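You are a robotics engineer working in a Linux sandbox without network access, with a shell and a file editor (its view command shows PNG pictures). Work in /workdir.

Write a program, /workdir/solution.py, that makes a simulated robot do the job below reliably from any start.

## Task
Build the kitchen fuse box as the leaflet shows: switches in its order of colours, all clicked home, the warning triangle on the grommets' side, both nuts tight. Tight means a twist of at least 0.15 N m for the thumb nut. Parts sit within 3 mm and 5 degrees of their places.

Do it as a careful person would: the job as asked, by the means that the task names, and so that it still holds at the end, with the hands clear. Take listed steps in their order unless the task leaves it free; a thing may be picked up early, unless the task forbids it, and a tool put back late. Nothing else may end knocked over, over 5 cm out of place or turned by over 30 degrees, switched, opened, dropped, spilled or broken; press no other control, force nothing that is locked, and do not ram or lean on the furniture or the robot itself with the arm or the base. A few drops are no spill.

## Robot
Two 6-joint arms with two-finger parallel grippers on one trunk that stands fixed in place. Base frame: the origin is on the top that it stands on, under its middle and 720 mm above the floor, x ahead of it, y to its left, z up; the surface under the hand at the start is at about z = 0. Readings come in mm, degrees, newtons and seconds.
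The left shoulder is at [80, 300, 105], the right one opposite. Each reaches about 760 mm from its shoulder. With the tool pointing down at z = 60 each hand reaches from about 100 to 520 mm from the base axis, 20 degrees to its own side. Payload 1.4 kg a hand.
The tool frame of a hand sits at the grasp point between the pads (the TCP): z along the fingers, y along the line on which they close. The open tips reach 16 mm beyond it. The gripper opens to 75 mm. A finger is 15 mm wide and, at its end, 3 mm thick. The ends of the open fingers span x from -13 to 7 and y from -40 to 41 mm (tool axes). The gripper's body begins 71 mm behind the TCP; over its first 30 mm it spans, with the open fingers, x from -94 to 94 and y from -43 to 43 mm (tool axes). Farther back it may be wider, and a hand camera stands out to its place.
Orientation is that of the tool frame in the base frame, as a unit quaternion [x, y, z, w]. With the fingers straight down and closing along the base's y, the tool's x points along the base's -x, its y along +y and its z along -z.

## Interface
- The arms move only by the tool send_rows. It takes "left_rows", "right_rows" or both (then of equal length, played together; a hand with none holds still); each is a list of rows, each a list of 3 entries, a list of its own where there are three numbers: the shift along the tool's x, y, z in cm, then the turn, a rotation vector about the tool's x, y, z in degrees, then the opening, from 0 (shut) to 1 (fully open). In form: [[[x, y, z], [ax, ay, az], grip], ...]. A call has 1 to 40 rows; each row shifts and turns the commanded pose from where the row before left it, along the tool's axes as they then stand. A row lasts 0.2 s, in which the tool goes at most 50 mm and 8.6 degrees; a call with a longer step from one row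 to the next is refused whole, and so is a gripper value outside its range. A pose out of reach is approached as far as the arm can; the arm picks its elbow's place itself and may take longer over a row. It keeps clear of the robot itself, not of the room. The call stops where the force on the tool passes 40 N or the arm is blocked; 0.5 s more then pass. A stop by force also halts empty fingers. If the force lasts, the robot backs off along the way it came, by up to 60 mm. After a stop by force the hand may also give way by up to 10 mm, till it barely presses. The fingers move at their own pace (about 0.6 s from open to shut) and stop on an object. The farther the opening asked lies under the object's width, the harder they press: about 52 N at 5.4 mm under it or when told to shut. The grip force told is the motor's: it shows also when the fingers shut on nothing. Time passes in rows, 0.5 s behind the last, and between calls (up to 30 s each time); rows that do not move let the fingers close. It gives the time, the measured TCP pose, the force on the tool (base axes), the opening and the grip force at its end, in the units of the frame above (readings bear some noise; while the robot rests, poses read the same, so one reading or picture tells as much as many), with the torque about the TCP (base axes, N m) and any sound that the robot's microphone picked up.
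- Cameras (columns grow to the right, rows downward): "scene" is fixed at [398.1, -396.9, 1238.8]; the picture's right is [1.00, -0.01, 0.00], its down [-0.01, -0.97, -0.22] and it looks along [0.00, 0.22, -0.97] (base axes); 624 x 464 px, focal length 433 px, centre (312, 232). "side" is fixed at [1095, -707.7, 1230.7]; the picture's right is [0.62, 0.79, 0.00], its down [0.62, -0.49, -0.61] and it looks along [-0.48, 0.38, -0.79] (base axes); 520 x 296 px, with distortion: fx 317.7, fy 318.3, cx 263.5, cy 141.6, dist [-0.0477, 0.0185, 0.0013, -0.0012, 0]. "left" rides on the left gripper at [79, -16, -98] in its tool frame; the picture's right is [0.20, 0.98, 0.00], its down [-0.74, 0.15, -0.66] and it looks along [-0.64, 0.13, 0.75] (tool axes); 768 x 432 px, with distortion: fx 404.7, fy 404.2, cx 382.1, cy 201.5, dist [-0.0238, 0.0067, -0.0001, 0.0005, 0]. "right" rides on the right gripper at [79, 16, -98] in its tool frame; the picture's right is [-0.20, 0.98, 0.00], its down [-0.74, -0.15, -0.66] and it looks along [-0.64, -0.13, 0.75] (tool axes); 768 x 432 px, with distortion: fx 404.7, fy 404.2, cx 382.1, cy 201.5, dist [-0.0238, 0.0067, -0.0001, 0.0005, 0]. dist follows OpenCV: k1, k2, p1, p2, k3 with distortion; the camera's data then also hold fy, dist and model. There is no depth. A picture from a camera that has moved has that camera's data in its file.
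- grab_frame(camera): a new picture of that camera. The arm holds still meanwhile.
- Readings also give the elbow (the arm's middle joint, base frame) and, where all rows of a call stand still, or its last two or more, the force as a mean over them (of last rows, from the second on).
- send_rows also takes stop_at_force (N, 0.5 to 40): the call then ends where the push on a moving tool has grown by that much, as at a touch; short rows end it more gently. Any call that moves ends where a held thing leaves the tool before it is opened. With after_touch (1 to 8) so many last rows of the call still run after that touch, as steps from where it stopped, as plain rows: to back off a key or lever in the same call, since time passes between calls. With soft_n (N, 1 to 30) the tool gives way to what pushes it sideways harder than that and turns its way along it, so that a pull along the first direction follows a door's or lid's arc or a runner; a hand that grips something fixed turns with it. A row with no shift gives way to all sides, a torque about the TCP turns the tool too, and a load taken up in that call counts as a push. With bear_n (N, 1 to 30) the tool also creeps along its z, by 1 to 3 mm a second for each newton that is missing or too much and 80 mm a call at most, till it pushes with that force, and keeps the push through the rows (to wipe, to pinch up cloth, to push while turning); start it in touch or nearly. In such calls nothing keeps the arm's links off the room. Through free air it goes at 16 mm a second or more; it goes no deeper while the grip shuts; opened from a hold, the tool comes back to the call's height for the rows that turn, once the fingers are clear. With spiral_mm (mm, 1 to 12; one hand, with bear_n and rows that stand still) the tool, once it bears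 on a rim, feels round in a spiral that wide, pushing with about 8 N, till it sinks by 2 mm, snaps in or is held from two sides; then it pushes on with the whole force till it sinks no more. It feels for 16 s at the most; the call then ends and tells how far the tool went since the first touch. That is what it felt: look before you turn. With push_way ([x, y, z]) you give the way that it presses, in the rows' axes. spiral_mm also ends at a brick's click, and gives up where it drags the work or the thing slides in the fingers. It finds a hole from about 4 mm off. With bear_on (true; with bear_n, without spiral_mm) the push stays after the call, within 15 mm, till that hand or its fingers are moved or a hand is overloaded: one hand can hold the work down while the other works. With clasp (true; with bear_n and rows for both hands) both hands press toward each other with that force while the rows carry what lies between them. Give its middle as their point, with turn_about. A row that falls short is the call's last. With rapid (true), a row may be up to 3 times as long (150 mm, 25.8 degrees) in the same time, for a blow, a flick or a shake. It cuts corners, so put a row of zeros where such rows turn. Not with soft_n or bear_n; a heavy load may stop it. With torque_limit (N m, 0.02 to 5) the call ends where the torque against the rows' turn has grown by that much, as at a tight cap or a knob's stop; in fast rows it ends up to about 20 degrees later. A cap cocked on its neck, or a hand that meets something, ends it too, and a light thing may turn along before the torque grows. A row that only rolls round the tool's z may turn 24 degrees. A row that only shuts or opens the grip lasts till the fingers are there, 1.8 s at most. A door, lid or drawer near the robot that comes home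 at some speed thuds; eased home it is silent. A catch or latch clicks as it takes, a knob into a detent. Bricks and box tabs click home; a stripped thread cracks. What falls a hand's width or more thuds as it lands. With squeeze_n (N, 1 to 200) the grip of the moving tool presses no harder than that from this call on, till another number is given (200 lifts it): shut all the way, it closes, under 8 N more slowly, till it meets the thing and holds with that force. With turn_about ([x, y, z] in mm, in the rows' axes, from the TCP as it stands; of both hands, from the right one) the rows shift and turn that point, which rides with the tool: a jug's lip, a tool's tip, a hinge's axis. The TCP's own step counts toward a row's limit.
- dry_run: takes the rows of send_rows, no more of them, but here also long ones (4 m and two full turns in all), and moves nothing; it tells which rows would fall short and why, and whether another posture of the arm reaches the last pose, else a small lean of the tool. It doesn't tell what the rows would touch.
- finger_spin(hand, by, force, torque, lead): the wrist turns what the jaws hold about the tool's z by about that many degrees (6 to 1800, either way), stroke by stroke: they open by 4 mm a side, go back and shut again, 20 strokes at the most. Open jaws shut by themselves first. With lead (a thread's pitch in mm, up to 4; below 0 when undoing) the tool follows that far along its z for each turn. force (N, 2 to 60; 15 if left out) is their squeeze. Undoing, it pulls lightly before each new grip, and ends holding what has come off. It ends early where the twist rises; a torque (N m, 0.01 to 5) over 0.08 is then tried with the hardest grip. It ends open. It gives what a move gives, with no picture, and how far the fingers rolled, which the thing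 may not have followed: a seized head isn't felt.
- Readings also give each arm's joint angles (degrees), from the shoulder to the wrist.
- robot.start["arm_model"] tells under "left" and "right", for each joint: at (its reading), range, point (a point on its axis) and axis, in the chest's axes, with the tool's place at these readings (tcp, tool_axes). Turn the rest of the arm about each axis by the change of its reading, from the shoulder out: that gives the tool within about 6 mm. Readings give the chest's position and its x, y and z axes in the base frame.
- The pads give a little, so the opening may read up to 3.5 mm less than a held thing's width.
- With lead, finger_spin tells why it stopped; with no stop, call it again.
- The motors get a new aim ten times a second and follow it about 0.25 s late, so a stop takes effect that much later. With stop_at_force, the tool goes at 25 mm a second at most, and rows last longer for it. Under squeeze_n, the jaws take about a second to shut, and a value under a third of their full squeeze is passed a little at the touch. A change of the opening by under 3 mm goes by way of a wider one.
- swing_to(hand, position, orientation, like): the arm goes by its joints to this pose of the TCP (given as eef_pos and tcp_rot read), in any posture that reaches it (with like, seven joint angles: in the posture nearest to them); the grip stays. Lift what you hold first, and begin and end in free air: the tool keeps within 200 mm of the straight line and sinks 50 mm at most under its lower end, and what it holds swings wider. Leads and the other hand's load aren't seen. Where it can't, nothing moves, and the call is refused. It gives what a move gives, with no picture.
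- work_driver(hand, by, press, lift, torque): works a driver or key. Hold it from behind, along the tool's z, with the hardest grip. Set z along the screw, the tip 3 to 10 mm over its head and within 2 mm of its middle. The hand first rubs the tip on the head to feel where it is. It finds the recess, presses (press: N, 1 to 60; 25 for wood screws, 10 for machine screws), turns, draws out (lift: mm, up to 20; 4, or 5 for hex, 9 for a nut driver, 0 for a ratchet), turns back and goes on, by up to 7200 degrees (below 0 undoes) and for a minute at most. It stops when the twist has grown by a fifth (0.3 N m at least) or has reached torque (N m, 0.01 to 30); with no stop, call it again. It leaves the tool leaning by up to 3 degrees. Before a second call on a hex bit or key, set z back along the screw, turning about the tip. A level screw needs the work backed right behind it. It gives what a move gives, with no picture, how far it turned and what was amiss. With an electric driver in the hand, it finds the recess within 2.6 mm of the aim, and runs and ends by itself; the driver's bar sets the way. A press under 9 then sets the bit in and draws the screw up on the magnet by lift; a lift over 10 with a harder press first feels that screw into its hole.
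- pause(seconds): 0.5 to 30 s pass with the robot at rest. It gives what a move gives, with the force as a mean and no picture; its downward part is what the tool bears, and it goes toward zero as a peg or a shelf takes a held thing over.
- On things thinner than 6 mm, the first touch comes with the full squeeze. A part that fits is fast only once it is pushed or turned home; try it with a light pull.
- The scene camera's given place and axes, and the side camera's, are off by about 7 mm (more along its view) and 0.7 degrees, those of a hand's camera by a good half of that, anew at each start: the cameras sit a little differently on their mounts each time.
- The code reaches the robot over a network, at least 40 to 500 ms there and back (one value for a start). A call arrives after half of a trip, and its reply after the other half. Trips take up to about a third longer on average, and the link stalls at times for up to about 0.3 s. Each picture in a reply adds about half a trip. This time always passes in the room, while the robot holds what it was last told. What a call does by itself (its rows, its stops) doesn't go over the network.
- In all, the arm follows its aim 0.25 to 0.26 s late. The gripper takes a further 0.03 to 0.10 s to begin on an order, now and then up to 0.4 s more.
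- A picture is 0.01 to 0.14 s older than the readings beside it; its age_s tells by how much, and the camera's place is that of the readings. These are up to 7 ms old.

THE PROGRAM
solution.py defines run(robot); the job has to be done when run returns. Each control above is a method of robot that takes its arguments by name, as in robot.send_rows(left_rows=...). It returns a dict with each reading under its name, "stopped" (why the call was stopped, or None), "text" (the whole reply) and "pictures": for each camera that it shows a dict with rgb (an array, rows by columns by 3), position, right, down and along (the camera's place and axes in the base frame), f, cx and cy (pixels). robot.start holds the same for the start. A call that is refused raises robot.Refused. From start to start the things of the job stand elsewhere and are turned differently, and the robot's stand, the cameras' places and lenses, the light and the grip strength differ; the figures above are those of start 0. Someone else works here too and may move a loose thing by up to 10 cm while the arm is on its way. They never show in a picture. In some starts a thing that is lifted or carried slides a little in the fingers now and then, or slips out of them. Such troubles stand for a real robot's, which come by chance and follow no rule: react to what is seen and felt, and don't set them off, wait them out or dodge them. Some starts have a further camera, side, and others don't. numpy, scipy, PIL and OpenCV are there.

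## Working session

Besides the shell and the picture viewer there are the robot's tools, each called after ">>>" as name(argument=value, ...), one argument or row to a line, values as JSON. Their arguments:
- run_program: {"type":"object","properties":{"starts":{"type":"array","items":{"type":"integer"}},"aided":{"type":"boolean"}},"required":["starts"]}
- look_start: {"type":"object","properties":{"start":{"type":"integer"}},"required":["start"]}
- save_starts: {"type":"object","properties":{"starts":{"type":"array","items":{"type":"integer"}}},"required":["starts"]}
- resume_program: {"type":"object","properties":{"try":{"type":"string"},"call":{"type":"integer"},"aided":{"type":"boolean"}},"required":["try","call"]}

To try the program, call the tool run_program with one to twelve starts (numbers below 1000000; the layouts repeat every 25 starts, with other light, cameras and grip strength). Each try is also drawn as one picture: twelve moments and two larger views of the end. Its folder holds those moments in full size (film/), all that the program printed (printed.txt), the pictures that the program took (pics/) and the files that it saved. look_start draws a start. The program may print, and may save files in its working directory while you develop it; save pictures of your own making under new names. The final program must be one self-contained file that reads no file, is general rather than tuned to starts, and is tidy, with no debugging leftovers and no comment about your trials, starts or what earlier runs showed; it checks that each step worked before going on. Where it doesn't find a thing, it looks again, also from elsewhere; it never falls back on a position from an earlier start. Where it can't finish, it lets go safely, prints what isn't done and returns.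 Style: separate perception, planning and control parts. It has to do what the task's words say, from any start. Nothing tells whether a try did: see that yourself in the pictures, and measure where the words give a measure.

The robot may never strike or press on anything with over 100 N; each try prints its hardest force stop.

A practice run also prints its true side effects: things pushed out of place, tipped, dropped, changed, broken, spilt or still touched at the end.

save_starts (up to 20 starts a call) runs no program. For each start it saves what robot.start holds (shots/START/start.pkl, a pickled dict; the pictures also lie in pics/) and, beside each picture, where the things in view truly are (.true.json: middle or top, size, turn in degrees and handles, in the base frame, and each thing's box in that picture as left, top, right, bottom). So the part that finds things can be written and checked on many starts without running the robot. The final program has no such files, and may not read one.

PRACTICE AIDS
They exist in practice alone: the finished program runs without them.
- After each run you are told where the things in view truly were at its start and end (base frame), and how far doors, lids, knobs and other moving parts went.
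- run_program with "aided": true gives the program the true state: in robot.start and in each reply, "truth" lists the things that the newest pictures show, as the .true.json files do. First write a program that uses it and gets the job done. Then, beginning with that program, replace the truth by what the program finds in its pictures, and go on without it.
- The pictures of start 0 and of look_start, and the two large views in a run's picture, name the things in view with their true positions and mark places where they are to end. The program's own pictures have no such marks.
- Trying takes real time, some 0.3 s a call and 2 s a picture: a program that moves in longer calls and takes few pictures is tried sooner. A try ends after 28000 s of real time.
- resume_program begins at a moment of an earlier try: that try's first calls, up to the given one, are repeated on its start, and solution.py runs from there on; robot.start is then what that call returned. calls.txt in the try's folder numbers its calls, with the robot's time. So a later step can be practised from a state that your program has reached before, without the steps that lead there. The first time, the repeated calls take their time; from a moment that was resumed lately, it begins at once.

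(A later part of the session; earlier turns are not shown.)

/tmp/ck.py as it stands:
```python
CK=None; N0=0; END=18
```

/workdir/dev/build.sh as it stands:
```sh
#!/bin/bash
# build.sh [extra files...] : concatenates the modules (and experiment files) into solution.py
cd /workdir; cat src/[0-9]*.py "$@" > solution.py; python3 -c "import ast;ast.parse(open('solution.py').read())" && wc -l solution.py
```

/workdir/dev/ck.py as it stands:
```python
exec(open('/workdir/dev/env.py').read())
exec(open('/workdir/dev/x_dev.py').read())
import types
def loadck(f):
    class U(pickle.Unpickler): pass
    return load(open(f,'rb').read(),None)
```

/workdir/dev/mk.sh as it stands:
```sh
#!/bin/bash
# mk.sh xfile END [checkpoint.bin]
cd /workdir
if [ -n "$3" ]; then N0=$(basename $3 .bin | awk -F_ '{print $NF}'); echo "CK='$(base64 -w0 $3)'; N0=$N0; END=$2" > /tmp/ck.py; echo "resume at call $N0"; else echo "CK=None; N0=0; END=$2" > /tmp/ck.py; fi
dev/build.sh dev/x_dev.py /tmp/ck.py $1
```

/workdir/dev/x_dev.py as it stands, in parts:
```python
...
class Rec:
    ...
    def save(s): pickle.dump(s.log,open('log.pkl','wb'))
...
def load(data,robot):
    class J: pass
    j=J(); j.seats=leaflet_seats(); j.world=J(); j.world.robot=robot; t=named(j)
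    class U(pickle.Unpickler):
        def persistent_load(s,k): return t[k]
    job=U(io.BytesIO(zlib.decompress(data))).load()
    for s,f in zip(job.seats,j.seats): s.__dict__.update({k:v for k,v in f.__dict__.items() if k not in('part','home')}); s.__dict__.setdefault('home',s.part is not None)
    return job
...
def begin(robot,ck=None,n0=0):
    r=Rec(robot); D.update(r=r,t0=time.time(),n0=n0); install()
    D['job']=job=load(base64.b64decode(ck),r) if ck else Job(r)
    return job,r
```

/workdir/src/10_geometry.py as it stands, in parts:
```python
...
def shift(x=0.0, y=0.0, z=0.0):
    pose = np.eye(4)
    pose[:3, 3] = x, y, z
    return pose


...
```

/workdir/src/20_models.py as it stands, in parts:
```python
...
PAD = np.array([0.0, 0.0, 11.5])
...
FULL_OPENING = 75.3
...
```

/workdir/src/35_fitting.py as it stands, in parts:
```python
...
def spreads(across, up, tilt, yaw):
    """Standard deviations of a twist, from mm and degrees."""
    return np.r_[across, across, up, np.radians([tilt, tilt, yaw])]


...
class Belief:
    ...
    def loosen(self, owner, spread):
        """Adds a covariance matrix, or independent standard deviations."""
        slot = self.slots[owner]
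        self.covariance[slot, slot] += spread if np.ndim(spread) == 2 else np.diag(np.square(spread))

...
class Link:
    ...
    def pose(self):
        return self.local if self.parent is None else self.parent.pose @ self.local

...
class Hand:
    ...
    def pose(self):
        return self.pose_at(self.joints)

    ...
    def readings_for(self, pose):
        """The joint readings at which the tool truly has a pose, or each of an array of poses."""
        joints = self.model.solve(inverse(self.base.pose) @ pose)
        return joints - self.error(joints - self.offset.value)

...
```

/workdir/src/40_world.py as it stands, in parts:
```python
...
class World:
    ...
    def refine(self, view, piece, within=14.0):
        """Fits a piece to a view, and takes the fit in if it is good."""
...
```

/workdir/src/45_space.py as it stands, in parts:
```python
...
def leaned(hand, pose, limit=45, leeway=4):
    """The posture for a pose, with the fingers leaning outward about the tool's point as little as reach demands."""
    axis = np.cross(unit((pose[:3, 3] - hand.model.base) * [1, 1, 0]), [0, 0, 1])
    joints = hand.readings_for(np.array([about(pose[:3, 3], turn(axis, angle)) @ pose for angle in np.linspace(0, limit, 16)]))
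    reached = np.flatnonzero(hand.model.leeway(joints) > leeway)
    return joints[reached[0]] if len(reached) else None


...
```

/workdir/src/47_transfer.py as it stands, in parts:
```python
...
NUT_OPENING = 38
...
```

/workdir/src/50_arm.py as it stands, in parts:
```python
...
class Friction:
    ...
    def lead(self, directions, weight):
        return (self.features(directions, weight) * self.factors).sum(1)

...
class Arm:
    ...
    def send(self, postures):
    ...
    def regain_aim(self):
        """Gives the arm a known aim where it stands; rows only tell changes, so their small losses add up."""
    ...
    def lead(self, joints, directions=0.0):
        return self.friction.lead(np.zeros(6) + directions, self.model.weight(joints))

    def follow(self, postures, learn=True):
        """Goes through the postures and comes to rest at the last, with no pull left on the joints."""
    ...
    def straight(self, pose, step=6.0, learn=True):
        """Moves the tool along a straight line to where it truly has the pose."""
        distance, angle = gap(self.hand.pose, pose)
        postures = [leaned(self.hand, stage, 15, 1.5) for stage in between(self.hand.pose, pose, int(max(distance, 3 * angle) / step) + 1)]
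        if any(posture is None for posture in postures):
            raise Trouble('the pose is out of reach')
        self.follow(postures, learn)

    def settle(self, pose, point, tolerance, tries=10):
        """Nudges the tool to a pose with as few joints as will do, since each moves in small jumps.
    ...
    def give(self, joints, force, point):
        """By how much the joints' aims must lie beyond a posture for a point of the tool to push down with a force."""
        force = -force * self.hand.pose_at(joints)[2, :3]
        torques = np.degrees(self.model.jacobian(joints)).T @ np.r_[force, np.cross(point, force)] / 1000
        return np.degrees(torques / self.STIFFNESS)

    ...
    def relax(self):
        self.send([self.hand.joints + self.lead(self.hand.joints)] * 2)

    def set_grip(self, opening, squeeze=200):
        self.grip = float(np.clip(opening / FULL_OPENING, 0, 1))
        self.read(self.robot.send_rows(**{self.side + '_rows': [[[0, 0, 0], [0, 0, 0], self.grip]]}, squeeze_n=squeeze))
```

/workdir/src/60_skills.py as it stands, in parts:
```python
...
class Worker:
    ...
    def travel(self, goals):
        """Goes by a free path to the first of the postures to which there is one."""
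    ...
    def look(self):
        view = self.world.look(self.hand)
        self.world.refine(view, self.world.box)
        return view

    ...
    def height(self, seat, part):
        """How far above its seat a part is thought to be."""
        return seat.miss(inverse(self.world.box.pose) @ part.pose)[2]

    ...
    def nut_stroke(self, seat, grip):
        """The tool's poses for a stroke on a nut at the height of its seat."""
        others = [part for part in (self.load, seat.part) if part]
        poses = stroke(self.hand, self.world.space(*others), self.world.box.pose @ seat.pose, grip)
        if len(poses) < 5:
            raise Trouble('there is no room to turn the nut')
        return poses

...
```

```bash
cd /workdir; ls runs; ls runs/023_start0; tail -60 runs/023_start0/printed.txt | cut -c1-220; echo ------; tail -60 runs/022_start0/printed.txt | cut -c1-220
```

```text
003_start0
004_start0
005_start0
006_start0
007_start0
008_start0
009_start0
010_start0
011_start0
012_start0
013_start0
014_start0
015_start0
016_start0
017_start0
018_start0
019_start0
020_start0
021_start0
022_start0
023_start0
ck_15_594.bin
pics
printed.txt
solution.py
[0 t=0] === seat 15 thumb nut wall 1 robot 0
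  [0 t=0] take thumb nut [ 185. -523.    9.] right slant 11 width 24 at [-2.06  0.75 22.29]
    [3 t=1254] fit box edges 1.00 of 22, colours 0.91 [ 2.8   0.89 -1.92 -0.04 -0.4  -0.2 ]  
    [3 t=1254] fit thumb nut edges 0.63 of 84, colours 0.79 [-3.38  1.33 -0.19  0.03  0.21 -0.77]  est-true [-2.3  1.9  0.1] yaw -74.3 tilt 0
    [6 t=1258] fit thumb nut edges 0.58 of 90, colours 0.74 [-1.   -0.95 -0.19  0.04  0.26 -0.73]  est-true [-2.9  1.   0.1] yaw -75.0 tilt 0
    settled 0.54 [6 t=1258] off  F [0.1, 1.1, -1.5] w 37.0 
    settled 0.85 [8 t=1263] off  F [0.5, -0.2, -0.4] w 37.0 
  [9 t=1264] width 23.5
  [9 t=1264] insert
    straight [10 t=1266] off [ 426.87 -211.18  -76.73   -0.26    0.04  -13.42] F [-0.2, -0.4, -0.2] w 23.5 
    [13 t=1275] fit thumb nut edges 0.81 of 73, colours 0.93 [ 1.63 -0.5  -0.96 -0.58 -1.1   0.08]  est-true [-1.8 -2.5 -0.5] yaw -75.0 tilt 2
    straight [14 t=1277] off [ -0.76  -0.    15.15   0.1    0.21 116.13] F [-3.5, -1.5, -3.1] w 23.5 
    [15 t=1277] fit thumb nut edges 0.80 of 73, colours 0.92 [ 0.22 -0.11 -0.22 -0.09 -0.06  0.05]  est-true [-2.3 -1.9 -0.4] yaw -74.7 tilt 1
    settled 0.71 [17 t=1281] off [  0.02   0.36  15.4    0.09  -0.18 115.69] F [2.5, 1.5, 0.7] w 23.5 
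    straight [18 t=1283] off [  0.78   0.22   6.96  -0.15  -0.11 115.92] F [2.8, 0.6, 1.7] w 23.8 
    push 3 [19 t=1285] off [  0.26  -0.3    6.76  -0.21  -0.08 115.92] F [3.4, 1.4, 5.4] w 23.8 
    sweep 160 twist 0.02 [21 t=1292] off [ -0.72  -0.7    6.62  -0.47   0.24 -36.07] F [1.5, 1.7, 0.6] w 23.8 
    push -4 [22 t=1293] off [ -1.52  -0.93   6.99  -0.5    0.39 -36.01] F [-0.4, -1.1, -5.0] w 23.8 
    push 0 [23 t=1295] off [ -1.23  -0.84   6.54  -0.55   0.32 -36.04] F [1.1, 0.5, -0.3] w 23.8 
    [27 t=1303] fit thumb nut edges 0.89 of 89, colours 0.92 [ 2.32 -1.96  0.74  0.62  0.22  0.1 ]  est-true [-2.2 -1.8 -0.1] yaw -75.7 tilt 0
    settled 0.25 [28 t=1305] off  F [-0.1, -0.1, -0.3] w 37.6 
    sweep 168 twist 0.06 [31 t=1313] off  F [-0.9, -2.3, -0.3] w 24.1 
    settled 0.29 [35 t=1323] off  F [-0.4, -0.4, -0.8] w 38.0 
    sweep 168 twist 0.04 [38 t=1332] off  F [-0.9, -0.6, 1.1] w 23.7 
    settled 1.04 [42 t=1342] off  F [1.0, 0.1, 0.9] w 37.7 
    sweep 168 twist 0.05 [45 t=1350] off  F [-1.5, -1.9, -0.7] w 23.8 
    [49 t=1358] fit thumb nut edges 0.86 of 89, colours 0.92 [ 1.11 -0.55 -0.97  0.06 -0.22  0.02]  est-true [-1.9 -2.3  0.9] yaw 41.3 tilt 0
    settled 0.53 [50 t=1360] off  F [-0.3, 0.0, -0.2] w 37.9 
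    sweep 176 twist 0.07 [53 t=1369] off  F [-2.0, -1.5, -1.0] w 24.3 
    settled 0.70 [57 t=1379] off  F [-1.1, -0.8, -1.3] w 38.0 
    sweep 176 twist 0.06 [60 t=1387] off  F [-0.3, -1.7, -0.9] w 23.7 
    settled 0.70 [64 t=1397] off  F [-0.2, 0.0, -0.8] w 37.5 
    sweep 176 twist 0.04 [67 t=1406] off  F [-0.5, 0.1, 0.5] w 24.0 
    [71 t=1414] fit thumb nut edges 0.87 of 89, colours 0.92 [ 0.34 -0.25 -1.28 -0.06 -0.13  0.07]  est-true [-1.8 -2.4  0.6] yaw 3.4 tilt 0
    settled 0.78 [72 t=1417] off  F [-1.9, -0.8, -1.0] w 37.8 
    sweep 168 twist 0.06 [75 t=1425] off  F [-1.5, -2.4, -1.1] w 24.0 
    settled 0.31 [79 t=1435] off  F [-1.6, -0.9, -1.0] w 37.7 
    sweep 168 twist 0.04 [82 t=1443] off  F [1.5, 1.0, -0.4] w 24.0 
    settled 0.40 [86 t=1453] off  F [-2.1, -1.3, -1.7] w 38.1 
    sweep 168 twist 0.02 [89 t=1461] off  F [-2.0, -2.8, 0.6] w 23.8 
    [93 t=1470] fit thumb nut edges 0.88 of 89, colours 0.91 [-0.13 -0.16 -1.44 -0.1  -0.05 -0.03]  est-true [-1.9 -2.4  0.3] yaw -58.7 tilt 0
    settled 0.33 [94 t=1472] off  F [-0.8, -1.1, -0.4] w 37.6 
    sweep 168 twist 0.02 [97 t=1480] off  F [-1.4, -1.4, -0.5] w 23.4 
    settled 0.37 [101 t=1490] off  F [-2.0, -1.7, -2.0] w 37.6 
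    sweep 168 twist 0.04 [104 t=1499] off  F [-1.7, -1.8, 0.4] w 24.2 
    settled 0.30 [108 t=1508] off  F [0.1, -1.6, -1.3] w 38.0 
    sweep 168 twist 0.04 [111 t=1517] off  F [-2.7, -1.2, 0.3] w 23.6 
    [115 t=1525] fit thumb nut edges 0.88 of 89, colours 0.93 [ 1.09 -0.41 -1.47  0.02 -0.17 -0.03]  est-true [-1.7 -2.6  0.8] yaw 58.4 tilt 0
    settled 0.53 [116 t=1527] off  F [-0.7, 0.2, 0.5] w 38.0 
    sweep 176 twist 0.28 [119 t=1535] off  F [0.0, -2.0, 0.4] w 23.6 
    settled 0.58 [124 t=1547] off  F [-0.5, 0.1, -1.5] w 37.4 
    sweep 176 twist 0.20 [127 t=1555] off  F [-1.9, -1.2, -0.7] w 23.7 
    settled 0.30 [131 t=1565] off  F [0.8, -0.3, -0.4] w 37.8 
    sweep 176 twist 0.18 [134 t=1574] off  F [-2.7, -2.6, 0.3] w 23.7 
    [138 t=1582] fit thumb nut edges 0.87 of 89, colours 0.92 [ 0.26 -0.03 -0.18 -0.03 -0.12 -0.02]  est-true [-1.6 -2.7  0.6] yaw -14.7 tilt 0
    settled 0.24 [139 t=1584] off  F [-0.4, 0.0, -0.3] w 37.7 
    sweep 176 twist 0.16 [142 t=1593] off  F [-0.2, -1.4, 0.1] w 23.4 
    settled 0.70 [146 t=1603] off  F [0.1, 0.9, 0.7] w 37.6 
    sweep 176 twist 0.06 [149 t=1612] off  F [-1.0, 0.5, -1.1] w 23.7 
    settled 0.52 [153 t=1622] off  F [-1.8, -1.7, -1.1] w 37.7 
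------
gripped [136 t=1585] off  F [2.0, 2.1, -0.2] w 23.9  h 5.64 M [-0.06, 0.11, 0.0] j6 -76.2 lag [ 0.03 -0.62  0.33 -0.43  0.02  0.02] 15.0
stroke [137 t=1591] off  F [-5.9, -4.4, -0.3] w 23.9  h 5.64 M [0.02, 0.09, 0.06] j6 64.2 lag [-0.19  1.52 -0.95  1.41  0.36  1.35] 14.5
relaxed [138 t=1592] off  F [0.1, 1.4, -0.4] w 23.9  h 5.64 M [-0.07, 0.18, 0.0] j6 64.2 lag [ 0.01 -0.17 -0.37  0.21  0.08  0.02] 15.1
    [142 t=1601] fit thumb nut edges 0.75 of 86, colours 0.86 [-0.24 -0.19 -0.52 -0.    0.13 -0.15]  est-true [-1.4 -3.6  2.5] yaw -9.2 tilt 0
NUT 13 [ 2.75  1.01  5.24  1.13  0.43 -9.31]
    settled 0.68 [144 t=1605] off  F [0.3, 0.2, -0.4] w 37.5 
gripped [145 t=1607] off  F [-2.0, -1.4, 0.0] w 23.9  h 5.24 M [0.11, -0.03, 0.0] j6 -75.2 lag [-0.1  -0.29 -0.24 -0.   -0.07  0.07] 14.6
stroke [146 t=1613] off  F [-5.0, -3.3, -0.2] w 23.9  h 5.24 M [0.02, 0.01, 0.07] j6 64.3 lag [-0.23  1.61 -0.91  1.34  0.49  1.24] 15.1
relaxed [147 t=1614] off  F [-1.2, -0.9, 0.3] w 23.9  h 5.24 M [0.13, -0.07, -0.01] j6 64.4 lag [-0.08 -0.16 -0.46  0.21  0.03 -0.08] 14.9
    [151 t=1623] fit thumb nut edges 0.74 of 86, colours 0.87 [ 0.07 -0.22 -0.17  0.1   0.1  -0.08]  est-true [-1.4 -3.7  2.3] yaw -46.2 tilt 0
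NUT 14 [ 2.9   1.08  5.11  1.03  0.53 -9.38]
    settled 0.30 [154 t=1629] off  F [1.8, 0.2, 0.8] w 38.1 
gripped [155 t=1631] off  F [-0.6, -0.9, 0.3] w 24.1  h 5.11 M [0.04, -0.01, -0.02] j6 -75.2 lag [ 0.05 -0.21 -0.32  0.03  0.09  0.01] 15.3
stroke [156 t=1638] off  F [-5.9, -4.4, -0.6] w 23.9  h 5.11 M [0.14, -0.05, 0.24] j6 63.5 lag [-0.2   1.62 -1.11  1.57  0.57  2.05] 16.5
relaxed [157 t=1638] off  F [0.0, -0.5, 0.0] w 23.9  h 5.11 M [-0.02, 0.08, 0.06] j6 63.5 lag [-0.15 -0.18 -0.44  0.25 -0.04  0.01] 16.0
    [161 t=1647] fit thumb nut edges 0.73 of 86, colours 0.87 [ 0.01  0.4  -0.3   0.13  0.43 -0.18]  est-true [-1.2 -3.5  2.1] yaw -13.4 tilt 0
NUT 15 [ 2.61  1.13  4.88  0.6   0.61 -9.56]
    settled 0.96 [162 t=1650] off  F [-0.4, 0.4, -0.5] w 37.9 
gripped [163 t=1652] off  F [1.4, 1.2, 0.5] w 24.3  h 4.88 M [-0.05, -0.04, -0.01] j6 -76.2 lag [-0.11 -0.23 -0.46  0.3  -0.02  0.02] 14.5
stroke [164 t=1659] off  F [-5.5, -4.4, -0.2] w 23.7  h 4.88 M [0.08, -0.03, 0.25] j6 63.3 lag [-0.3   1.52 -1.1   1.67  0.15  2.24] 14.2
relaxed [165 t=1660] off  F [-0.7, -1.0, -0.4] w 23.7  h 4.88 M [0.01, 0.07, 0.03] j6 63.4 lag [-0.07 -0.17 -0.42  0.25  0.07 -0.07] 14.3
    [169 t=1669] fit thumb nut edges 0.73 of 86, colours 0.88 [-0.19  0.76 -0.38  0.12  0.06 -0.17]  est-true [-1.4 -2.9  1.8] yaw -12.6 tilt 0
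NUT 16 [ 2.07  1.01  4.58  0.55  0.7  -9.74]
    settled 0.66 [170 t=1672] off  F [-2.2, -1.0, -0.7] w 37.8 
gripped [171 t=1674] off  F [1.4, 0.9, 0.3] w 24.1  h 4.58 M [-0.1, 0.14, -0.02] j6 -76.2 lag [-0.06 -0.21 -0.44  0.24 -0.01  0.03] 15.2
stroke [172 t=1682] off  F [-6.3, -4.4, -0.7] w 23.7  h 4.58 M [0.15, -0.15, 0.27] j6 63.2 lag [-0.26  1.69 -1.38  1.94  0.13  2.35] 15.3
relaxed [173 t=1683] off  F [-1.7, -0.7, -0.3] w 23.7  h 4.58 M [0.03, 0.08, 0.06] j6 63.3 lag [-0.04 -0.2  -0.34  0.18 -0.04 -0.08] 15.8
    [177 t=1692] fit thumb nut edges 0.73 of 86, colours 0.86 [-0.3  -0.36  0.52 -0.12 -0.06 -0.09]  est-true [-1.6 -3.2  2.2] yaw -11.7 tilt 0
NUT 17 [ 2.33  0.76  5.    0.62  0.61 -9.82]
    settled 0.40 [179 t=1696] off  F [0.1, 0.1, 0.2] w 37.7 
gripped [180 t=1698] off  F [1.4, 1.5, 0.5] w 24.2  h 5.0 M [-0.04, 0.02, 0.01] j6 -75.7 lag [ 0.06 -0.28 -0.3   0.04  0.11  0.19] 14.8
stroke [181 t=1704] off  F [-3.0, -3.1, -0.2] w 23.8  h 5.0 M [0.12, -0.02, 0.3] j6 63.1 lag [-0.29  1.32 -0.78  1.46  0.27  2.45] 14.2
relaxed [182 t=1706] off  F [-0.4, -1.4, 0.4] w 23.8  h 5.0 M [0.13, -0.04, 0.06] j6 63.2 lag [-0.13 -0.2  -0.38  0.12 -0.05 -0.08] 15.6
    [186 t=1714] fit thumb nut edges 0.72 of 86, colours 0.87 [-0.06 -0.17 -0.2  -0.25 -0.12 -0.06]  est-true [-1.7 -3.2  2.1] yaw -10.7 tilt 0
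NUT 18 [ 2.43  0.73  4.84  0.77  0.38 -9.88]
    settled 0.76 [187 t=1717] off  F [5.4, 2.5, 1.1] w 37.7 
gripped [188 t=1719] off  F [2.4, 1.6, 0.9] w 24.1  h 4.84 M [-0.02, 0.09, -0.02] j6 -76.2 lag [-0.03 -0.56  0.19 -0.3   0.02  0.02] 14.7
stroke [189 t=1727] off  F [-6.8, -4.0, 0.2] w 23.7  h 4.84 M [0.19, -0.1, 0.24] j6 63.3 lag [-0.23  1.81 -1.34  1.83  0.59  2.25] 15.6
relaxed [190 t=1728] off  F [1.1, 0.0, 0.5] w 23.7  h 4.84 M [0.05, 0.1, 0.05] j6 63.3 lag [-0.09 -0.3  -0.29  0.1   0.03  0.02] 15.0
    [194 t=1737] fit thumb nut edges 0.74 of 86, colours 0.88 [ 0.12 -0.26  0.07  0.    0.17 -0.18]  est-true [-1.6 -3.4  2.1] yaw -9.9 tilt 0
NUT 19 [2.6  0.82 4.91 0.65 0.27 9.96]
    settled 0.58 [196 t=1742] off  F [1.8, 0.3, 0.6] w 37.8 
gripped [197 t=1744] off  F [0.1, 0.1, 0.0] w 24.0  h 4.91 M [0.06, 0.01, 0.03] j6 -75.1 lag [ 0.05 -0.29 -0.33  0.01  0.1   0.21] 15.3
stroke [198 t=1750] off  F [-3.3, -1.1, 0.2] w 23.8  h 4.91 M [0.07, -0.02, 0.27] j6 63.4 lag [-0.29  1.41 -0.88  1.42  0.37  2.15] 15.0
relaxed [199 t=1751] off  F [-2.4, 0.2, -1.1] w 23.8  h 4.91 M [0.08, -0.11, 0.02] j6 63.4 lag [-0.06 -0.18 -0.34  0.15  0.06  0.01] 14.6
    [203 t=1760] fit thumb nut edges 0.74 of 86, colours 0.88 [ 0.18  0.11 -0.04 -0.17 -0.3  -0.07]  est-true [-1.5 -3.3  2.1] yaw -10.0 tilt 0
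NUT 20 [2.51 0.93 4.86 0.92 0.08 9.89]
    settled 0.66 [205 t=1765] off  F [0.6, -0.4, -0.2] w 37.7 
gripped [206 t=1767] off  F [0.7, -0.1, -0.3] w 24.0  h 4.86 M [0.01, -0.05, 0.02] j6 -75.7 lag [ 0.06 -0.21 -0.34  0.05  0.02  0.21] 15.5
stroke [207 t=1774] off  F [-4.9, -4.4, 0.5] w 23.6  h 4.86 M [0.16, -0.1, 0.25] j6 63.8 lag [-0.32  1.64 -1.12  1.51  0.48  1.74] 14.5
relaxed [208 t=1774] off  F [-1.3, -1.3, -0.2] w 23.6  h 4.86 M [0.12, -0.11, 0.08] j6 63.8 lag [-0.15 -0.14 -0.4   0.22  0.06  0.02] 14.5
    [212 t=1783] fit thumb nut edges 0.74 of 86, colours 0.87 [ 0.03 -0.06 -0.03 -0.21 -0.24 -0.09]  est-true [-1.5 -3.3  2. ] yaw -9.1 tilt 0
NUT 21 [ 2.54  0.94  4.83  1.13 -0.15  9.8 ]
    settled 0.82 [213 t=1786] off  F [1.7, 1.5, 0.2] w 37.7 
gripped [214 t=1788] off  F [-0.5, 0.1, 0.5] w 23.5  h 4.83 M [0.02, 0.04, 0.01] j6 -76.3 lag [-0.05 -0.38 -0.21  0.    0.23  0.13] 14.3
stroke [215 t=1797] off  F [-3.4, -3.2, -0.7] w 23.7  h 4.83 M [0.02, 0.01, 0.24] j6 63.3 lag [-0.28  1.56 -1.22  1.79  0.36  2.25] 14.8
relaxed [216 t=1798] off  F [-1.5, 0.0, 0.1] w 23.7  h 4.83 M [-0.03, -0.02, 0.02] j6 63.3 lag [-0.07 -0.17 -0.39  0.16  0.07  0.01] 15.0
  [219 t=1803] SEATED thumb nut [  -2.71   -0.01    4.83   -1.12   -0.72 -110.2 ] [-82.46  64.94  91.83]
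    [222 t=1810] fit thumb nut edges 0.87 of 86, colours 0.88 [-1.31  3.49 -2.3   1.93  1.62 -0.35]  est-true [-1.9 -0.5  0. ] yaw -8.4 tilt 0
MISS [-0.49  0.32  2.84 -0.17  1.88  9.42] True
```

```bash
cd /workdir; ls runs/022_start0 runs/020_start0; head -70 runs/022_start0/printed.txt | cut -c1-200; python3 - <<'E'
import pickle
L=pickle.load(open('runs/022_start0/log.pkl','rb'))
for n,k,o,i in L:
    if n=='grab_frame' and o.get('truth'):
        print(i,[(t['name'],t['centre'],t['yaw'],t['tilt'],t.get('foot_top_z')) for t in o['truth'] if 'nut' in t['name'] or 'cover' in t['name'] or 'base' in t['name']])
E
```

```text
runs/020_start0:
calls.txt
ck_13_506.bin
ck_14_556.bin
ck_15_594.bin
film
film.png
log.pkl
pics
printed.txt
solution.py

runs/022_start0:
calls.txt
ck_15_594.bin
ck_16_816.bin
film
film.png
log.pkl
pics
printed.txt
solution.py
[0 t=0] === seat 15 thumb nut wall 1 robot 0
  [0 t=0] take thumb nut [ 185. -523.    8.] right slant 11 width 24.2 at [-1.68  1.41 20.79]
    [3 t=1255] fit thumb nut edges 0.57 of 88, colours 0.70 [-1.61 -1.43  0.59 -0.1   0.01 -0.89]  est-true [-1.3  0.2 -1.3] yaw -74.4 tilt 0
    [6 t=1260] fit thumb nut edges 0.58 of 86, colours 0.70 [0.07 0.27 0.55 0.1  0.   1.15]  est-true [-1.3  0.6 -1.2] yaw -73.3 tilt 0
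    settled 0.75 [7 t=1262] off  F [-0.4, 0.1, -0.6] w 37.0 
    settled 0.79 [11 t=1269] off  F [0.7, 0.6, 0.6] w 37.0 
  [12 t=1270] width 23.5
  [12 t=1270] insert
    straight [13 t=1272] off [ 426.85 -208.59  -77.16   -0.29   -0.04 -147.52] F [-0.2, -1.3, -0.6] w 23.5 
    [16 t=1281] fit thumb nut edges 0.69 of 67, colours 0.88 [ 1.07 -1.01 -0.87 -0.78 -1.15  0.1 ]  est-true [-2.3  0.2 -0.2] yaw -72.8 tilt 2
    straight [17 t=1284] off [-0.21 -0.68 15.43 -0.33 -0.01  0.11] F [-2.3, -1.2, -1.9] w 23.5 
    [18 t=1284] fit thumb nut edges 0.69 of 66, colours 0.89 [ 0.39 -0.57 -0.55 -0.42 -0.14  0.19]  est-true [-2.9  0.  -0.9] yaw -72.6 tilt 1
    settled 0.51 [20 t=1287] off [ 0.25  0.1  15.27  0.12  0.07  0.21] F [1.5, 1.0, 0.6] w 23.5 
range [  0   6  12  18  24  30  36  42  48  54  60  66  72  78  84  90  96 102 108 114 120 126 132 138 144]
    straight [21 t=1289] off [-1.38  0.01  9.09 -0.07  0.38  0.16] F [0.8, 0.6, 0.1] w 23.5 
    push 3 [22 t=1291] off [-1.14 -0.33  8.69 -0.19  0.35  0.13] F [0.4, 0.2, 1.3] w 23.5 
    [23 t=1291] fit thumb nut edges 0.76 of 60, colours 0.91 [ 1.68 -2.3  -2.16 -1.77 -0.8   0.3 ]  est-true [-2.8  2.9 -3.3] yaw -71.4 tilt 1
on tip [23 t=1291] off [-3.97 -0.51  6.56  0.13  2.27  0.43] F [0.4, 0.2, 1.3] w 23.5  h 6.56 M [-0.03, 0.01, 0.02] j6 -75.4 lag [ 0.07  0.45  0.49 -0.16  0.13  0.16] 51.6
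stroke [24 t=1298] off [   4.67    2.83    5.26    3.28    0.85 -143.68] F [7.2, 3.8, 6.0] w 23.5  h 5.26 M [-0.05, 0.2, 0.06] j6 64.2 lag [-0.4  -0.87  1.36  1.4   0.61  0.98] 52.0
    [26 t=1299] fit thumb nut edges 0.82 of 58, colours 0.92 [ 1.23 -1.56 -1.69 -0.9  -0.58 -0.16]  est-true [ 1.6 -5.3 -5.1] yaw -70.6 tilt 0
relaxed [26 t=1299] off [   4.86    4.1     3.76    4.47    1.33 -143.77] F [-0.9, -0.6, -1.8] w 23.5  h 3.76 M [-0.05, 0.18, 0.04] j6 64.3 lag [-0.08 -0.37 -0.15  0.02  0.07 -0.07] 52.1
    push -5 [27 t=1301] off [   3.84    3.66    3.98    4.21    1.42 -143.7 ] F [3.2, 2.3, -4.0] w 23.5 
pull [27 t=1301] off [   3.84    3.66    3.98    4.21    1.42 -143.7 ] F [3.2, 2.3, -4.0] w 23.5  h 3.98 M [-0.16, 0.2, 0.03] j6 64.3 lag [ 0.   -1.43 -0.77 -0.23 -0.52  0.09] 52.0
    [28 t=1301] fit thumb nut edges 0.85 of 58, colours 0.93 [ 0.46 -0.61 -0.72 -0.29 -0.34 -0.14]  est-true [ 1.6 -4.8 -5.5] yaw -70.7 tilt 0
pull seen [28 t=1301] off [   4.44    4.18    3.3     4.71    1.75 -143.82] F [3.2, 2.3, -4.0] w 23.5  h 3.3 M [-0.16, 0.2, 0.03] j6 64.3 lag [ 0.   -1.43 -0.77 -0.23 -0.52  0.09] 52.0
    push 0 [29 t=1303] off [   5.02    4.4     2.87    4.73    1.61 -143.81] F [2.3, 0.3, 1.7] w 23.5 
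    [34 t=1313] fit thumb nut edges 0.22 of 86, colours 0.53 [-3.61  1.15  0.81  0.6   0.29 -0.18] BAD est-true [ 2.1 -5.5 -5.8] yaw -70.7 tilt 0
NUT 0 [ 5.17  4.72  3.08  2.57 -2.91 -7.87]
    settled 0.74 [35 t=1316] off  F [-2.2, -0.5, -1.8] w 38.8 
gripped [36 t=1318] off  F [-4.0, -2.6, 0.2] w 24.4  h 3.08 M [0.04, -0.05, 0.02] j6 -76.2 lag [-0.07 -0.04 -0.51  0.29 -0.06  0.01] 14.5
stroke [37 t=1324] off  F [-5.0, -3.3, -0.1] w 24.1  h 3.08 M [0.07, 0.02, 0.08] j6 64.6 lag [-0.22  1.63 -1.    1.36  0.38  0.93] 15.2
relaxed [38 t=1325] off  F [-1.4, -0.8, 0.3] w 24.1  h 3.08 M [0.04, 0.05, 0.0] j6 64.6 lag [-0.1  -0.16 -0.37  0.18 -0.02  0.01] 15.0
    [42 t=1334] fit thumb nut edges 0.19 of 86, colours 0.51 [-3.19  0.73 -0.01  0.42 -0.31 -0.23] BAD est-true [ 2.1 -5.5 -4.8] yaw 73.3 tilt 0
NUT 1 [ 5.17  4.72  3.08  2.57 -2.91 -7.87]
    settled 0.84 [43 t=1337] off  F [1.3, 0.8, 1.7] w 38.4 
gripped [44 t=1339] off  F [2.1, 1.7, 0.7] w 23.9  h 3.08 M [-0.05, 0.0, 0.0] j6 -76.3 lag [ 0.03 -0.43  0.17 -0.34  0.14  0.1 ] 15.0
stroke [45 t=1347] off  F [-6.3, -2.7, 0.3] w 23.9  h 3.08 M [0.05, 0.03, 0.06] j6 64.2 lag [-0.23  1.7  -1.09  1.49  0.38  1.33] 14.4
relaxed [46 t=1348] off  F [-0.4, -0.3, 0.1] w 23.9  h 3.08 M [-0.03, 0.0, 0.03] j6 64.3 lag [-0.11 -0.21 -0.3   0.1  -0.02 -0.08] 14.4
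    [50 t=1357] fit thumb nut edges 0.22 of 86, colours 0.56 [-3.32  0.92  0.76 -0.01  0.31 -0.12] BAD est-true [ 2.1 -5.5 -4.8] yaw 36.3 tilt 0
NUT 2 [ 5.17  4.72  3.08  2.57 -2.91 -7.87]
    settled 0.66 [51 t=1360] off  F [1.5, 0.5, -0.2] w 38.1 
gripped [52 t=1362] off  F [0.7, 1.3, 0.2] w 23.7  h 3.08 M [-0.02, -0.03, -0.04] j6 -76.1 lag [ 0.12 -0.61  0.24 -0.38  0.24 -0.09] 14.8
stroke [53 t=1369] off  F [-6.0, -4.0, -0.7] w 23.7  h 3.08 M [0.13, -0.01, 0.08] j6 64.4 lag [-0.29  1.51 -0.95  1.33  0.36  1.12] 15.5
relaxed [54 t=1370] off  F [0.1, -0.4, 0.9] w 23.7  h 3.08 M [0.14, -0.04, 0.0] j6 64.5 lag [-0.08 -0.18 -0.41  0.17  0.07 -0.08] 14.5
    [58 t=1379] fit thumb nut edges 0.23 of 86, colours 0.56 [-3.57  0.61  0.62 -0.21  0.31 -0.17] BAD est-true [ 2.1 -5.5 -3.8] yaw -1.7 tilt 0
NUT 3 [ 5.17  4.72  3.08  2.57 -2.91 -7.87]
    settled 0.97 [59 t=1382] off  F [0.2, -0.5, 0.3] w 37.9 
gripped [60 t=1384] off  F [2.4, 1.1, -0.7] w 23.8  h 3.08 M [-0.06, -0.01, 0.01] j6 -76.3 lag [ 0.04 -0.35 -0.12 -0.11  0.03  0.11] 14.6
stroke [61 t=1392] off  F [-6.2, -3.9, 0.2] w 23.8  h 3.08 M [0.04, -0.04, 0.06] j6 64.5 lag [-0.21  1.59 -1.09  1.4   0.37  1.03] 14.5
relaxed [62 t=1393] off  F [-2.5, -1.9, 0.4] w 23.8  h 3.08 M [0.08, -0.05, 0.06] j6 64.6 lag [-0.06 -0.17 -0.37  0.21  0.06 -0.08] 15.1
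    [66 t=1402] fit thumb nut edges 0.24 of 86, colours 0.56 [-3.59  1.12  0.23 -0.25  0.58 -0.19] BAD est-true [ 2.1 -5.5 -3.8] yaw -36.7 tilt 0
NUT 4 [ 5.17  4.72  3.08  2.57 -2.91 -7.87]
    settled 0.76 [68 t=1406] off  F [0.7, 0.4, -0.6] w 37.9 
gripped [69 t=1408] off  F [1.5, 0.7, 0.0] w 24.3  h 3.08 M [-0.04, 0.04, 0.01] j6 -74.9 lag [ 0.03 -0.3  -0.24  0.01  0.13 -0.03] 15.3
stroke [70 t=1414] off  F [-4.4, -3.1, -1.5] w 24.3  h 3.08 M [0.08, -0.06, 0.07] j6 64.2 lag [-0.27  1.44 -0.87  1.28  0.36  1.33] 15.0
relaxed [71 t=1415] off  F [-2.1, -0.4, 0.4] w 24.3  h 3.08 M [0.0, -0.01, 0.03] j6 64.3 lag [-0.09 -0.18 -0.42  0.24 -0.02 -0.09] 15.5
    [75 t=1424] fit thumb nut edges 0.24 of 86, colours 0.56 [-4.08  1.16  0.1  -0.47  0.78 -0.24] BAD est-true [ 2.1 -5.5 -3.8] yaw -74.7 tilt 0
NUT 5 [ 5.17  4.72  3.08  2.57 -2.91 -7.87]
    settled 0.78 [76 t=1427] off  F [0.2, 0.0, -0.3] w 38.0 
gripped [77 t=1429] off  F [0.0, 0.1, 0.0] w 24.1  h 3.08 M [-0.01, 0.03, 0.02] j6 -76.5 lag [ 0.05 -0.46  0.07 -0.32  0.33  0.31] 14.8
stroke [78 t=1437] off  F [-5.1, -3.1, -0.6] w 24.1  h 3.08 M [0.15, -0.11, 0.05] j6 64.6 lag [-0.26  1.41 -0.79  1.18  0.35  0.93] 15.3
relaxed [79 t=1438] off  F [-2.0, -0.7, -0.7] w 24.1  h 3.08 M [0.07, -0.05, 0.04] j6 64.6 lag [-0.15 -0.18 -0.38  0.1   0.    0.02] 14.4
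    [83 t=1447] fit thumb nut edges 0.24 of 86, colours 0.57 [-3.53  0.56  0.1   0.03  0.55 -0.26] BAD est-true [ 2.1 -5.5 -2.8] yaw 69.3 tilt 0
NUT 6 [ 5.17  4.72  3.08  2.57 -2.91 -7.87]
    settled 0.81 [84 t=1450] off  F [-1.7, -0.6, -0.1] w 38.2 
gripped [85 t=1452] off  F [-0.6, -1.1, -0.1] w 24.2  h 3.08 M [-0.01, -0.01, 0.0] j6 -76.2 lag [-0.09 -0.25 -0.21 -0.01 -0.06  0.01] 14.1
stroke [86 t=1458] off  F [-6.3, -3.4, -0.1] w 23.6  h 3.08 M [0.04, 0.0, 0.08] j6 64.5 lag [-0.23  1.59 -0.96  1.32  0.38  1.02] 15.6
relaxed [87 t=1459] off  F [-1.9, -0.1, 0.5] w 23.6  h 3.08 M [-0.03, -0.02, 0.03] j6 64.5 lag [-0.04 -0.21 -0.4   0.2   0.06  0.02] 15.9
    [91 t=1468] fit thumb nut edges 0.70 of 86, colours 0.87 [-3.51  2.24  4.94  1.35  0.18 -0.13]  est-true [-0.7 -4.2  0.9] yaw 32.1 tilt 0
NUT 7 [ 3.69  1.82  6.66  2.29 -1.76 -8.04]
3 [('fuse box cover', [331.0, -179.0, 71.0], -90.0, 0, [37.0, 106.0]), ('thumb nut', [177.0, -439.0, 9.0], -159.0, 0, [0.0, 17.0]), ('thumb nut', [185.0, -524.0, 9.0], -108.0, 0, [0.0, 17.0]), ('arm cover', [35.0, 495.0, 8.0], -90.0, 0, [0.0, 15.0]), ('arm cover', [35.0, 560.0, 8.0], -90.0, 0, [0.0, 15.0])]
6 [('fuse box cover', [331.0, -179.0, 71.0], -90.0, 0, [37.0, 106.0]), ('thumb nut', [177.0, -439.0, 9.0], -159.0, 0, [0.0, 17.0]), ('thumb nut', [185.0, -524.0, 9.0], -108.0, 0, [0.0, 17.0]), ('arm cover', [35.0, 495.0, 8.0], -90.0, 0, [0.0, 15.0]), ('arm cover', [35.0, 560.0, 8.0], -90.0, 0, [0.0, 15.0])]
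16 [('fuse box cover', [331.0, -179.0, 71.0], -90.0, 0, [37.0, 106.0]), ('thumb nut', [177.0, -439.0, 9.0], -159.0, 0, [0.0, 17.0]), ('thumb nut', [394.0, -94.0, 116.0], 39.0, 2, [107.0, 125.0]), ('arm cover', [35.0, 495.0, 8.0], -90.0, 0, [0.0, 15.0]), ('arm cover', [35.0, 560.0, 8.0], -90.0, 0, [0.0, 15.0])]
18 [('fuse box cover', [331.0, -179.0, 71.0], -90.0, 0, [37.0, 106.0]), ('thumb nut', [177.0, -439.0, 9.0], -159.0, 0, [0.0, 17.0]), ('thumb nut', [394.0, -95.0, 110.0], 39.0, 1, [101.0, 119.0]), ('arm cover', [35.0, 495.0, 8.0], -90.0, 0, [0.0, 15.0]), ('arm cover', [35.0, 560.0, 8.0], -90.0, 0, [0.0, 15.0])]
23 [('fuse box cover', [331.0, -179.0, 71.0], -90.0, 0, [37.0, 106.0]), ('thumb nut', [177.0, -439.0, 9.0], -159.0, 0, [0.0, 17.0]), ('thumb nut', [394.0, -95.0, 104.0], 38.0, 1, [95.0, 113.0]), ('arm cover', [35.0, 495.0, 8.0], -90.0, 0, [0.0, 15.0]), ('arm cover', [35.0, 560.0, 8.0], -90.0, 0, [0.0, 15.0])]
26 [('fuse box cover', [331.0, -179.0, 71.0], -90.0, 0, [37.0, 106.0]), ('surge protector base', [330.0, -135.0, 48.0], -90.0, 0, [19.0, 77.0]), ('thumb nut', [177.0, -439.0, 9.0], -159.0, 0, [0.0, 17.0]), ('thumb nut', [394.0, -95.0, 103.0], -107.0, 0, [94.0, 111.0]), ('arm cover', [35.0, 495.0, 8.0], -90.0, 0, [0.0, 15.0])]
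28 [('fuse box cover', [331.0, -179.0, 71.0], -90.0, 0, [37.0, 106.0]), ('surge protector base', [330.0, -135.0, 48.0], -90.0, 0, [19.0, 77.0]), ('thumb nut', [177.0, -439.0, 9.0], -159.0, 0, [0.0, 17.0]), ('thumb nut', [394.0, -95.0, 103.0], -107.0, 0, [94.0, 111.0]), ('arm cover', [35.0, 495.0, 8.0], -90.0, 0, [0.0, 15.0])]
34 [('fuse box cover', [331.0, -179.0, 71.0], -90.0, 0, [37.0, 106.0]), ('thumb nut', [177.0, -439.0, 9.0], -159.0, 0, [0.0, 17.0]), ('thumb nut', [394.0, -95.0, 103.0], -107.0, 0, [94.0, 111.0]), ('arm cover', [35.0, 495.0, 8.0], -90.0, 0, [0.0, 15.0]), ('arm cover', [35.0, 560.0, 8.0], -90.0, 0, [0.0, 15.0])]
42 [('fuse box cover', [331.0, -179.0, 71.0], -90.0, 0, [37.0, 106.0]), ('thumb nut', [177.0, -439.0, 9.0], -159.0, 0, [0.0, 17.0]), ('thumb nut', [394.0, -95.0, 102.0], 109.0, 0, [94.0, 111.0]), ('arm cover', [35.0, 495.0, 8.0], -90.0, 0, [0.0, 15.0]), ('arm cover', [35.0, 560.0, 8.0], -90.0, 0, [0.0, 15.0])]
50 [('fuse box cover', [331.0, -179.0, 71.0], -90.0, 0, [37.0, 106.0]), ('thumb nut', [177.0, -439.0, 9.0], -159.0, 0, [0.0, 17.0]), ('thumb nut', [394.0, -95.0, 102.0], -34.0, 0, [93.0, 110.0]), ('arm cover', [35.0, 495.0, 8.0], -90.0, 0, [0.0, 15.0]), ('arm cover', [35.0, 560.0, 8.0], -90.0, 0, [0.0, 15.0])]
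58 [('fuse box cover', [331.0, -179.0, 71.0], -90.0, 0, [37.0, 106.0]), ('thumb nut', [177.0, -439.0, 9.0], -159.0, 0, [0.0, 17.0]), ('thumb nut', [394.0, -95.0, 101.0], -176.0, 0, [93.0, 110.0]), ('arm cover', [35.0, 495.0, 8.0], -90.0, 0, [0.0, 15.0]), ('arm cover', [35.0, 560.0, 8.0], -90.0, 0, [0.0, 15.0])]
66 [('fuse box cover', [331.0, -179.0, 71.0], -90.0, 0, [37.0, 106.0]), ('thumb nut', [177.0, -439.0, 9.0], -159.0, 0, [0.0, 17.0]), ('thumb nut', [394.0, -95.0, 101.0], 39.0, 0, [93.0, 110.0]), ('arm cover', [35.0, 495.0, 8.0], -90.0, 0, [0.0, 15.0]), ('arm cover', [35.0, 560.0, 8.0], -90.0, 0, [0.0, 15.0])]
75 [('fuse box cover', [331.0, -179.0, 71.0], -90.0, 0, [37.0, 106.0]), ('thumb nut', [177.0, -439.0, 9.0], -159.0, 0, [0.0, 17.0]), ('thumb nut', [394.0, -95.0, 101.0], -103.0, 0, [92.0, 109.0]), ('arm cover', [35.0, 495.0, 8.0], -90.0, 0, [0.0, 15.0]), ('arm cover', [35.0, 560.0, 8.0], -90.0, 0, [0.0, 15.0])]
83 [('fuse box cover', [331.0, -179.0, 71.0], -90.0, 0, [37.0, 106.0]), ('thumb nut', [177.0, -439.0, 9.0], -159.0, 0, [0.0, 17.0]), ('thumb nut', [394.0, -95.0, 100.0], 113.0, 0, [92.0, 109.0]), ('arm cover', [35.0, 495.0, 8.0], -90.0, 0, [0.0, 15.0]), ('arm cover', [35.0, 560.0, 8.0], -90.0, 0, [0.0, 15.0])]
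91 [('fuse box cover', [331.0, -179.0, 71.0], -90.0, 0, [37.0, 106.0]), ('thumb nut', [177.0, -439.0, 9.0], -159.0, 0, [0.0, 17.0]), ('thumb nut', [394.0, -95.0, 100.0], -30.0, 0, [91.0, 108.0]), ('arm cover', [35.0, 495.0, 8.0], -90.0, 0, [0.0, 15.0]), ('arm cover', [35.0, 560.0, 8.0], -90.0, 0, [0.0, 15.0])]
99 [('fuse box cover', [331.0, -179.0, 71.0], -90.0, 0, [37.0, 106.0]), ('thumb nut', [177.0, -439.0, 9.0], -159.0, 0, [0.0, 17.0]), ('thumb nut', [394.0, -95.0, 99.0], -173.0, 0, [91.0, 108.0]), ('arm cover', [35.0, 495.0, 8.0], -90.0, 0, [0.0, 15.0]), ('arm cover', [35.0, 560.0, 8.0], -90.0, 0, [0.0, 15.0])]
107 [('fuse box cover', [331.0, -179.0, 71.0], -90.0, 0, [37.0, 106.0]), ('thumb nut', [177.0, -439.0, 9.0], -159.0, 0, [0.0, 17.0]), ('thumb nut', [394.0, -95.0, 99.0], 42.0, 0, [91.0, 108.0]), ('arm cover', [35.0, 495.0, 8.0], -90.0, 0, [0.0, 15.0]), ('arm cover', [35.0, 560.0, 8.0], -90.0, 0, [0.0, 15.0])]
115 [('fuse box cover', [331.0, -179.0, 71.0], -90.0, 0, [37.0, 106.0]), ('thumb nut', [177.0, -439.0, 9.0], -159.0, 0, [0.0, 17.0]), ('thumb nut', [394.0, -95.0, 99.0], -103.0, 0, [90.0, 107.0]), ('arm cover', [35.0, 495.0, 8.0], -90.0, 0, [0.0, 15.0]), ('arm cover', [35.0, 560.0, 8.0], -90.0, 0, [0.0, 15.0])]
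125 [('fuse box cover', [331.0, -179.0, 71.0], -90.0, 0, [37.0, 106.0]), ('thumb nut', [177.0, -439.0, 9.0], -159.0, 0, [0.0, 17.0]), ('thumb nut', [394.0, -95.0, 98.0], 114.0, 0, [90.0, 107.0]), ('arm cover', [35.0, 495.0, 8.0], -90.0, 0, [0.0, 15.0]), ('arm cover', [35.0, 560.0, 8.0], -90.0, 0, [0.0, 15.0])]
134 [('fuse box cover', [331.0, -179.0, 71.0], -90.0, 0, [37.0, 106.0]), ('thumb nut', [177.0, -439.0, 9.0], -159.0, 0, [0.0, 17.0]), ('thumb nut', [394.0, -95.0, 98.0], -26.0, 0, [89.0, 106.0]), ('arm cover', [35.0, 495.0, 8.0], -90.0, 0, [0.0, 15.0]), ('arm cover', [35.0, 560.0, 8.0], -90.0, 0, [0.0, 15.0])]
142 [('fuse box cover', [331.0, -179.0, 71.0], -90.0, 0, [37.0, 106.0]), ('thumb nut', [177.0, -439.0, 9.0], -159.0, 0, [0.0, 17.0]), ('thumb nut', [394.0, -95.0, 97.0], -170.0, 0, [89.0, 106.0]), ('arm cover', [35.0, 495.0, 8.0], -90.0, 0, [0.0, 15.0]), ('arm cover', [35.0, 560.0, 8.0], -90.0, 0, [0.0, 15.0])]
151 [('fuse box cover', [331.0, -179.0, 71.0], -90.0, 0, [37.0, 106.0]), ('thumb nut', [177.0, -439.0, 9.0], -159.0, 0, [0.0, 17.0]), ('thumb nut', [394.0, -95.0, 97.0], 47.0, 0, [89.0, 106.0]), ('arm cover', [35.0, 495.0, 8.0], -90.0, 0, [0.0, 15.0]), ('arm cover', [35.0, 560.0, 8.0], -90.0, 0, [0.0, 15.0])]
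161 [('fuse box cover', [331.0, -179.0, 71.0], -90.0, 0, [37.0, 106.0]), ('thumb nut', [177.0, -439.0, 9.0], -159.0, 0, [0.0, 17.0]), ('thumb nut', [394.0, -95.0, 97.0], 14.0, 0, [88.0, 105.0]), ('arm cover', [35.0, 495.0, 8.0], -90.0, 0, [0.0, 15.0]), ('arm cover', [35.0, 560.0, 8.0], -90.0, 0, [0.0, 15.0])]
169 [('fuse box cover', [331.0, -179.0, 71.0], -90.0, 0, [37.0, 106.0]), ('thumb nut', [177.0, -439.0, 9.0], -159.0, 0, [0.0, 17.0]), ('thumb nut', [394.0, -95.0, 97.0], 13.0, 0, [88.0, 105.0]), ('arm cover', [35.0, 495.0, 8.0], -90.0, 0, [0.0, 15.0]), ('arm cover', [35.0, 560.0, 8.0], -90.0, 0, [0.0, 15.0])]
177 [('fuse box cover', [331.0, -179.0, 71.0], -90.0, 0, [37.0, 106.0]), ('thumb nut', [177.0, -439.0, 9.0], -159.0, 0, [0.0, 17.0]), ('thumb nut', [394.0, -95.0, 97.0], 12.0, 0, [88.0, 105.0]), ('arm cover', [35.0, 495.0, 8.0], -90.0, 0, [0.0, 15.0]), ('arm cover', [35.0, 560.0, 8.0], -90.0, 0, [0.0, 15.0])]
186 [('fuse box cover', [331.0, -179.0, 71.0], -90.0, 0, [37.0, 106.0]), ('thumb nut', [177.0, -439.0, 9.0], -159.0, 0, [0.0, 17.0]), ('thumb nut', [394.0, -95.0, 97.0], 11.0, 0, [88.0, 105.0]), ('arm cover', [35.0, 495.0, 8.0], -90.0, 0, [0.0, 15.0]), ('arm cover', [35.0, 560.0, 8.0], -90.0, 0, [0.0, 15.0])]
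194 [('fuse box cover', [331.0, -179.0, 71.0], -90.0, 0, [37.0, 106.0]), ('thumb nut', [177.0, -439.0, 9.0], -159.0, 0, [0.0, 17.0]), ('thumb nut', [394.0, -95.0, 97.0], 10.0, 0, [88.0, 105.0]), ('arm cover', [35.0, 495.0, 8.0], -90.0, 0, [0.0, 15.0]), ('arm cover', [35.0, 560.0, 8.0], -90.0, 0, [0.0, 15.0])]
203 [('fuse box cover', [331.0, -179.0, 71.0], -90.0, 0, [37.0, 106.0]), ('thumb nut', [177.0, -439.0, 9.0], -159.0, 0, [0.0, 17.0]), ('thumb nut', [394.0, -95.0, 97.0], 10.0, 0, [88.0, 105.0]), ('arm cover', [35.0, 495.0, 8.0], -90.0, 0, [0.0, 15.0]), ('arm cover', [35.0, 560.0, 8.0], -90.0, 0, [0.0, 15.0])]
212 [('fuse box cover', [331.0, -179.0, 71.0], -90.0, 0, [37.0, 106.0]), ('thumb nut', [177.0, -439.0, 9.0], -159.0, 0, [0.0, 17.0]), ('thumb nut', [394.0, -95.0, 97.0], 9.0, 0, [88.0, 105.0]), ('arm cover', [35.0, 495.0, 8.0], -90.0, 0, [0.0, 15.0]), ('arm cover', [35.0, 560.0, 8.0], -90.0, 0, [0.0, 15.0])]
222 [('fuse box cover', [331.0, -179.0, 71.0], -90.0, 0, [37.0, 106.0]), ('thumb nut', [177.0, -439.0, 9.0], -159.0, 0, [0.0, 17.0]), ('thumb nut', [394.0, -95.0, 97.0], 8.0, 0, [88.0, 105.0]), ('arm cover', [35.0, 495.0, 8.0], -90.0, 0, [0.0, 15.0]), ('arm cover', [35.0, 560.0, 8.0], -90.0, 0, [0.0, 15.0])]
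```

```bash
cd /workdir; tail -5 runs/022_start0/calls.txt; cat > dev/x5.py <<'E'
def nut_truth(job,k):
    k.world.look(k.hand)
    return [(t['centre'],t['yaw'],t['foot_top_z']) for t in D['r'].truth if ('nut' in t['name'] and t['centre'][2]>50) or 'fuse box cover' in t['name']]
def run(robot):
    job,r=begin(robot,CK,N0)
    try:
        seat=job.seats[15]; nut=seat.part; k=job.workers[job.world.hands[1]]
        grasp=min((g for g in seat.kind.grasps if 10<g.slant<12),key=lambda g:g.pose[2,3])
        for g in seat.kind.grasps:
            try:
                if g.slant<12 and len(k.nut_stroke(seat,g.pose))>15: grasp=g; break
            except Trouble: pass
        poses=k.nut_stroke(seat,grasp.pose); print(len(poses),grasp.slant)
        poses=poses[:9]
        level=shift(z=max(k.height(seat,nut),0)); print(level[2,3])
        k.arm.grip=NUT_OPENING/FULL_OPENING
        k.travel([leaned(k.hand,shift(z=20)@level@poses[0],15)])
        k.world.belief.loosen(nut,np.r_[1,1,1.5,0,0,0]); k.world.refine(k.look(),nut)
        level=shift(z=max(k.height(seat,nut),0)); print(level[2,3])
        k.arm.straight(level@poses[0])
        for sq in (15,18,18,21,21,24,24,24,24,30,30,40,52):
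            k.arm.settle(level@poses[0],PAD,spreads(1.8,2,3,6),2)
            k.arm.set_grip(0,sq)
            path=np.vstack([k.hand.joints,k.hand.readings_for(level@poses)])
            directions=np.clip(np.diff(path,axis=0)/0.1,-1,1)
            aims=[j+k.arm.lead(j,w)+k.arm.give(j,1,PAD) for j,w in zip(path[1:],directions)]
            k.arm.send(aims+[aims[-1]]*2); rp=k.arm.reply
            print('SQ',sq,'twist %.2f'%(np.radians(path[-1]-k.hand.joints)[5]*10),'M',rp['right_moment'],'grasp',rp['right_grasp_force'],'w',rp['right_grip_width'],k.arm.heard)
            k.arm.relax()
            k.arm.set_grip(NUT_OPENING)
            k.arm.follow(k.hand.readings_for(np.vstack([shift(z=2)@level@poses[::-1],level@poses[:1]])),False)
            k.arm.regain_aim()
            print('   ',nut_truth(job,k),flush=True)
    except Exception: traceback.print_exc(file=sys.stdout)
    finally: r.save()
E
dev/mk.sh dev/x5.py 18 runs/022_start0/ck_16_816.bin
```

```text
812 1800.3 s send_rows
813 1802.9 s send_rows
814 1809.3 s send_rows
815 1810.2 s swing_to
816 1810.4 s grab_frame
resume at call 816
2299 solution.py
```

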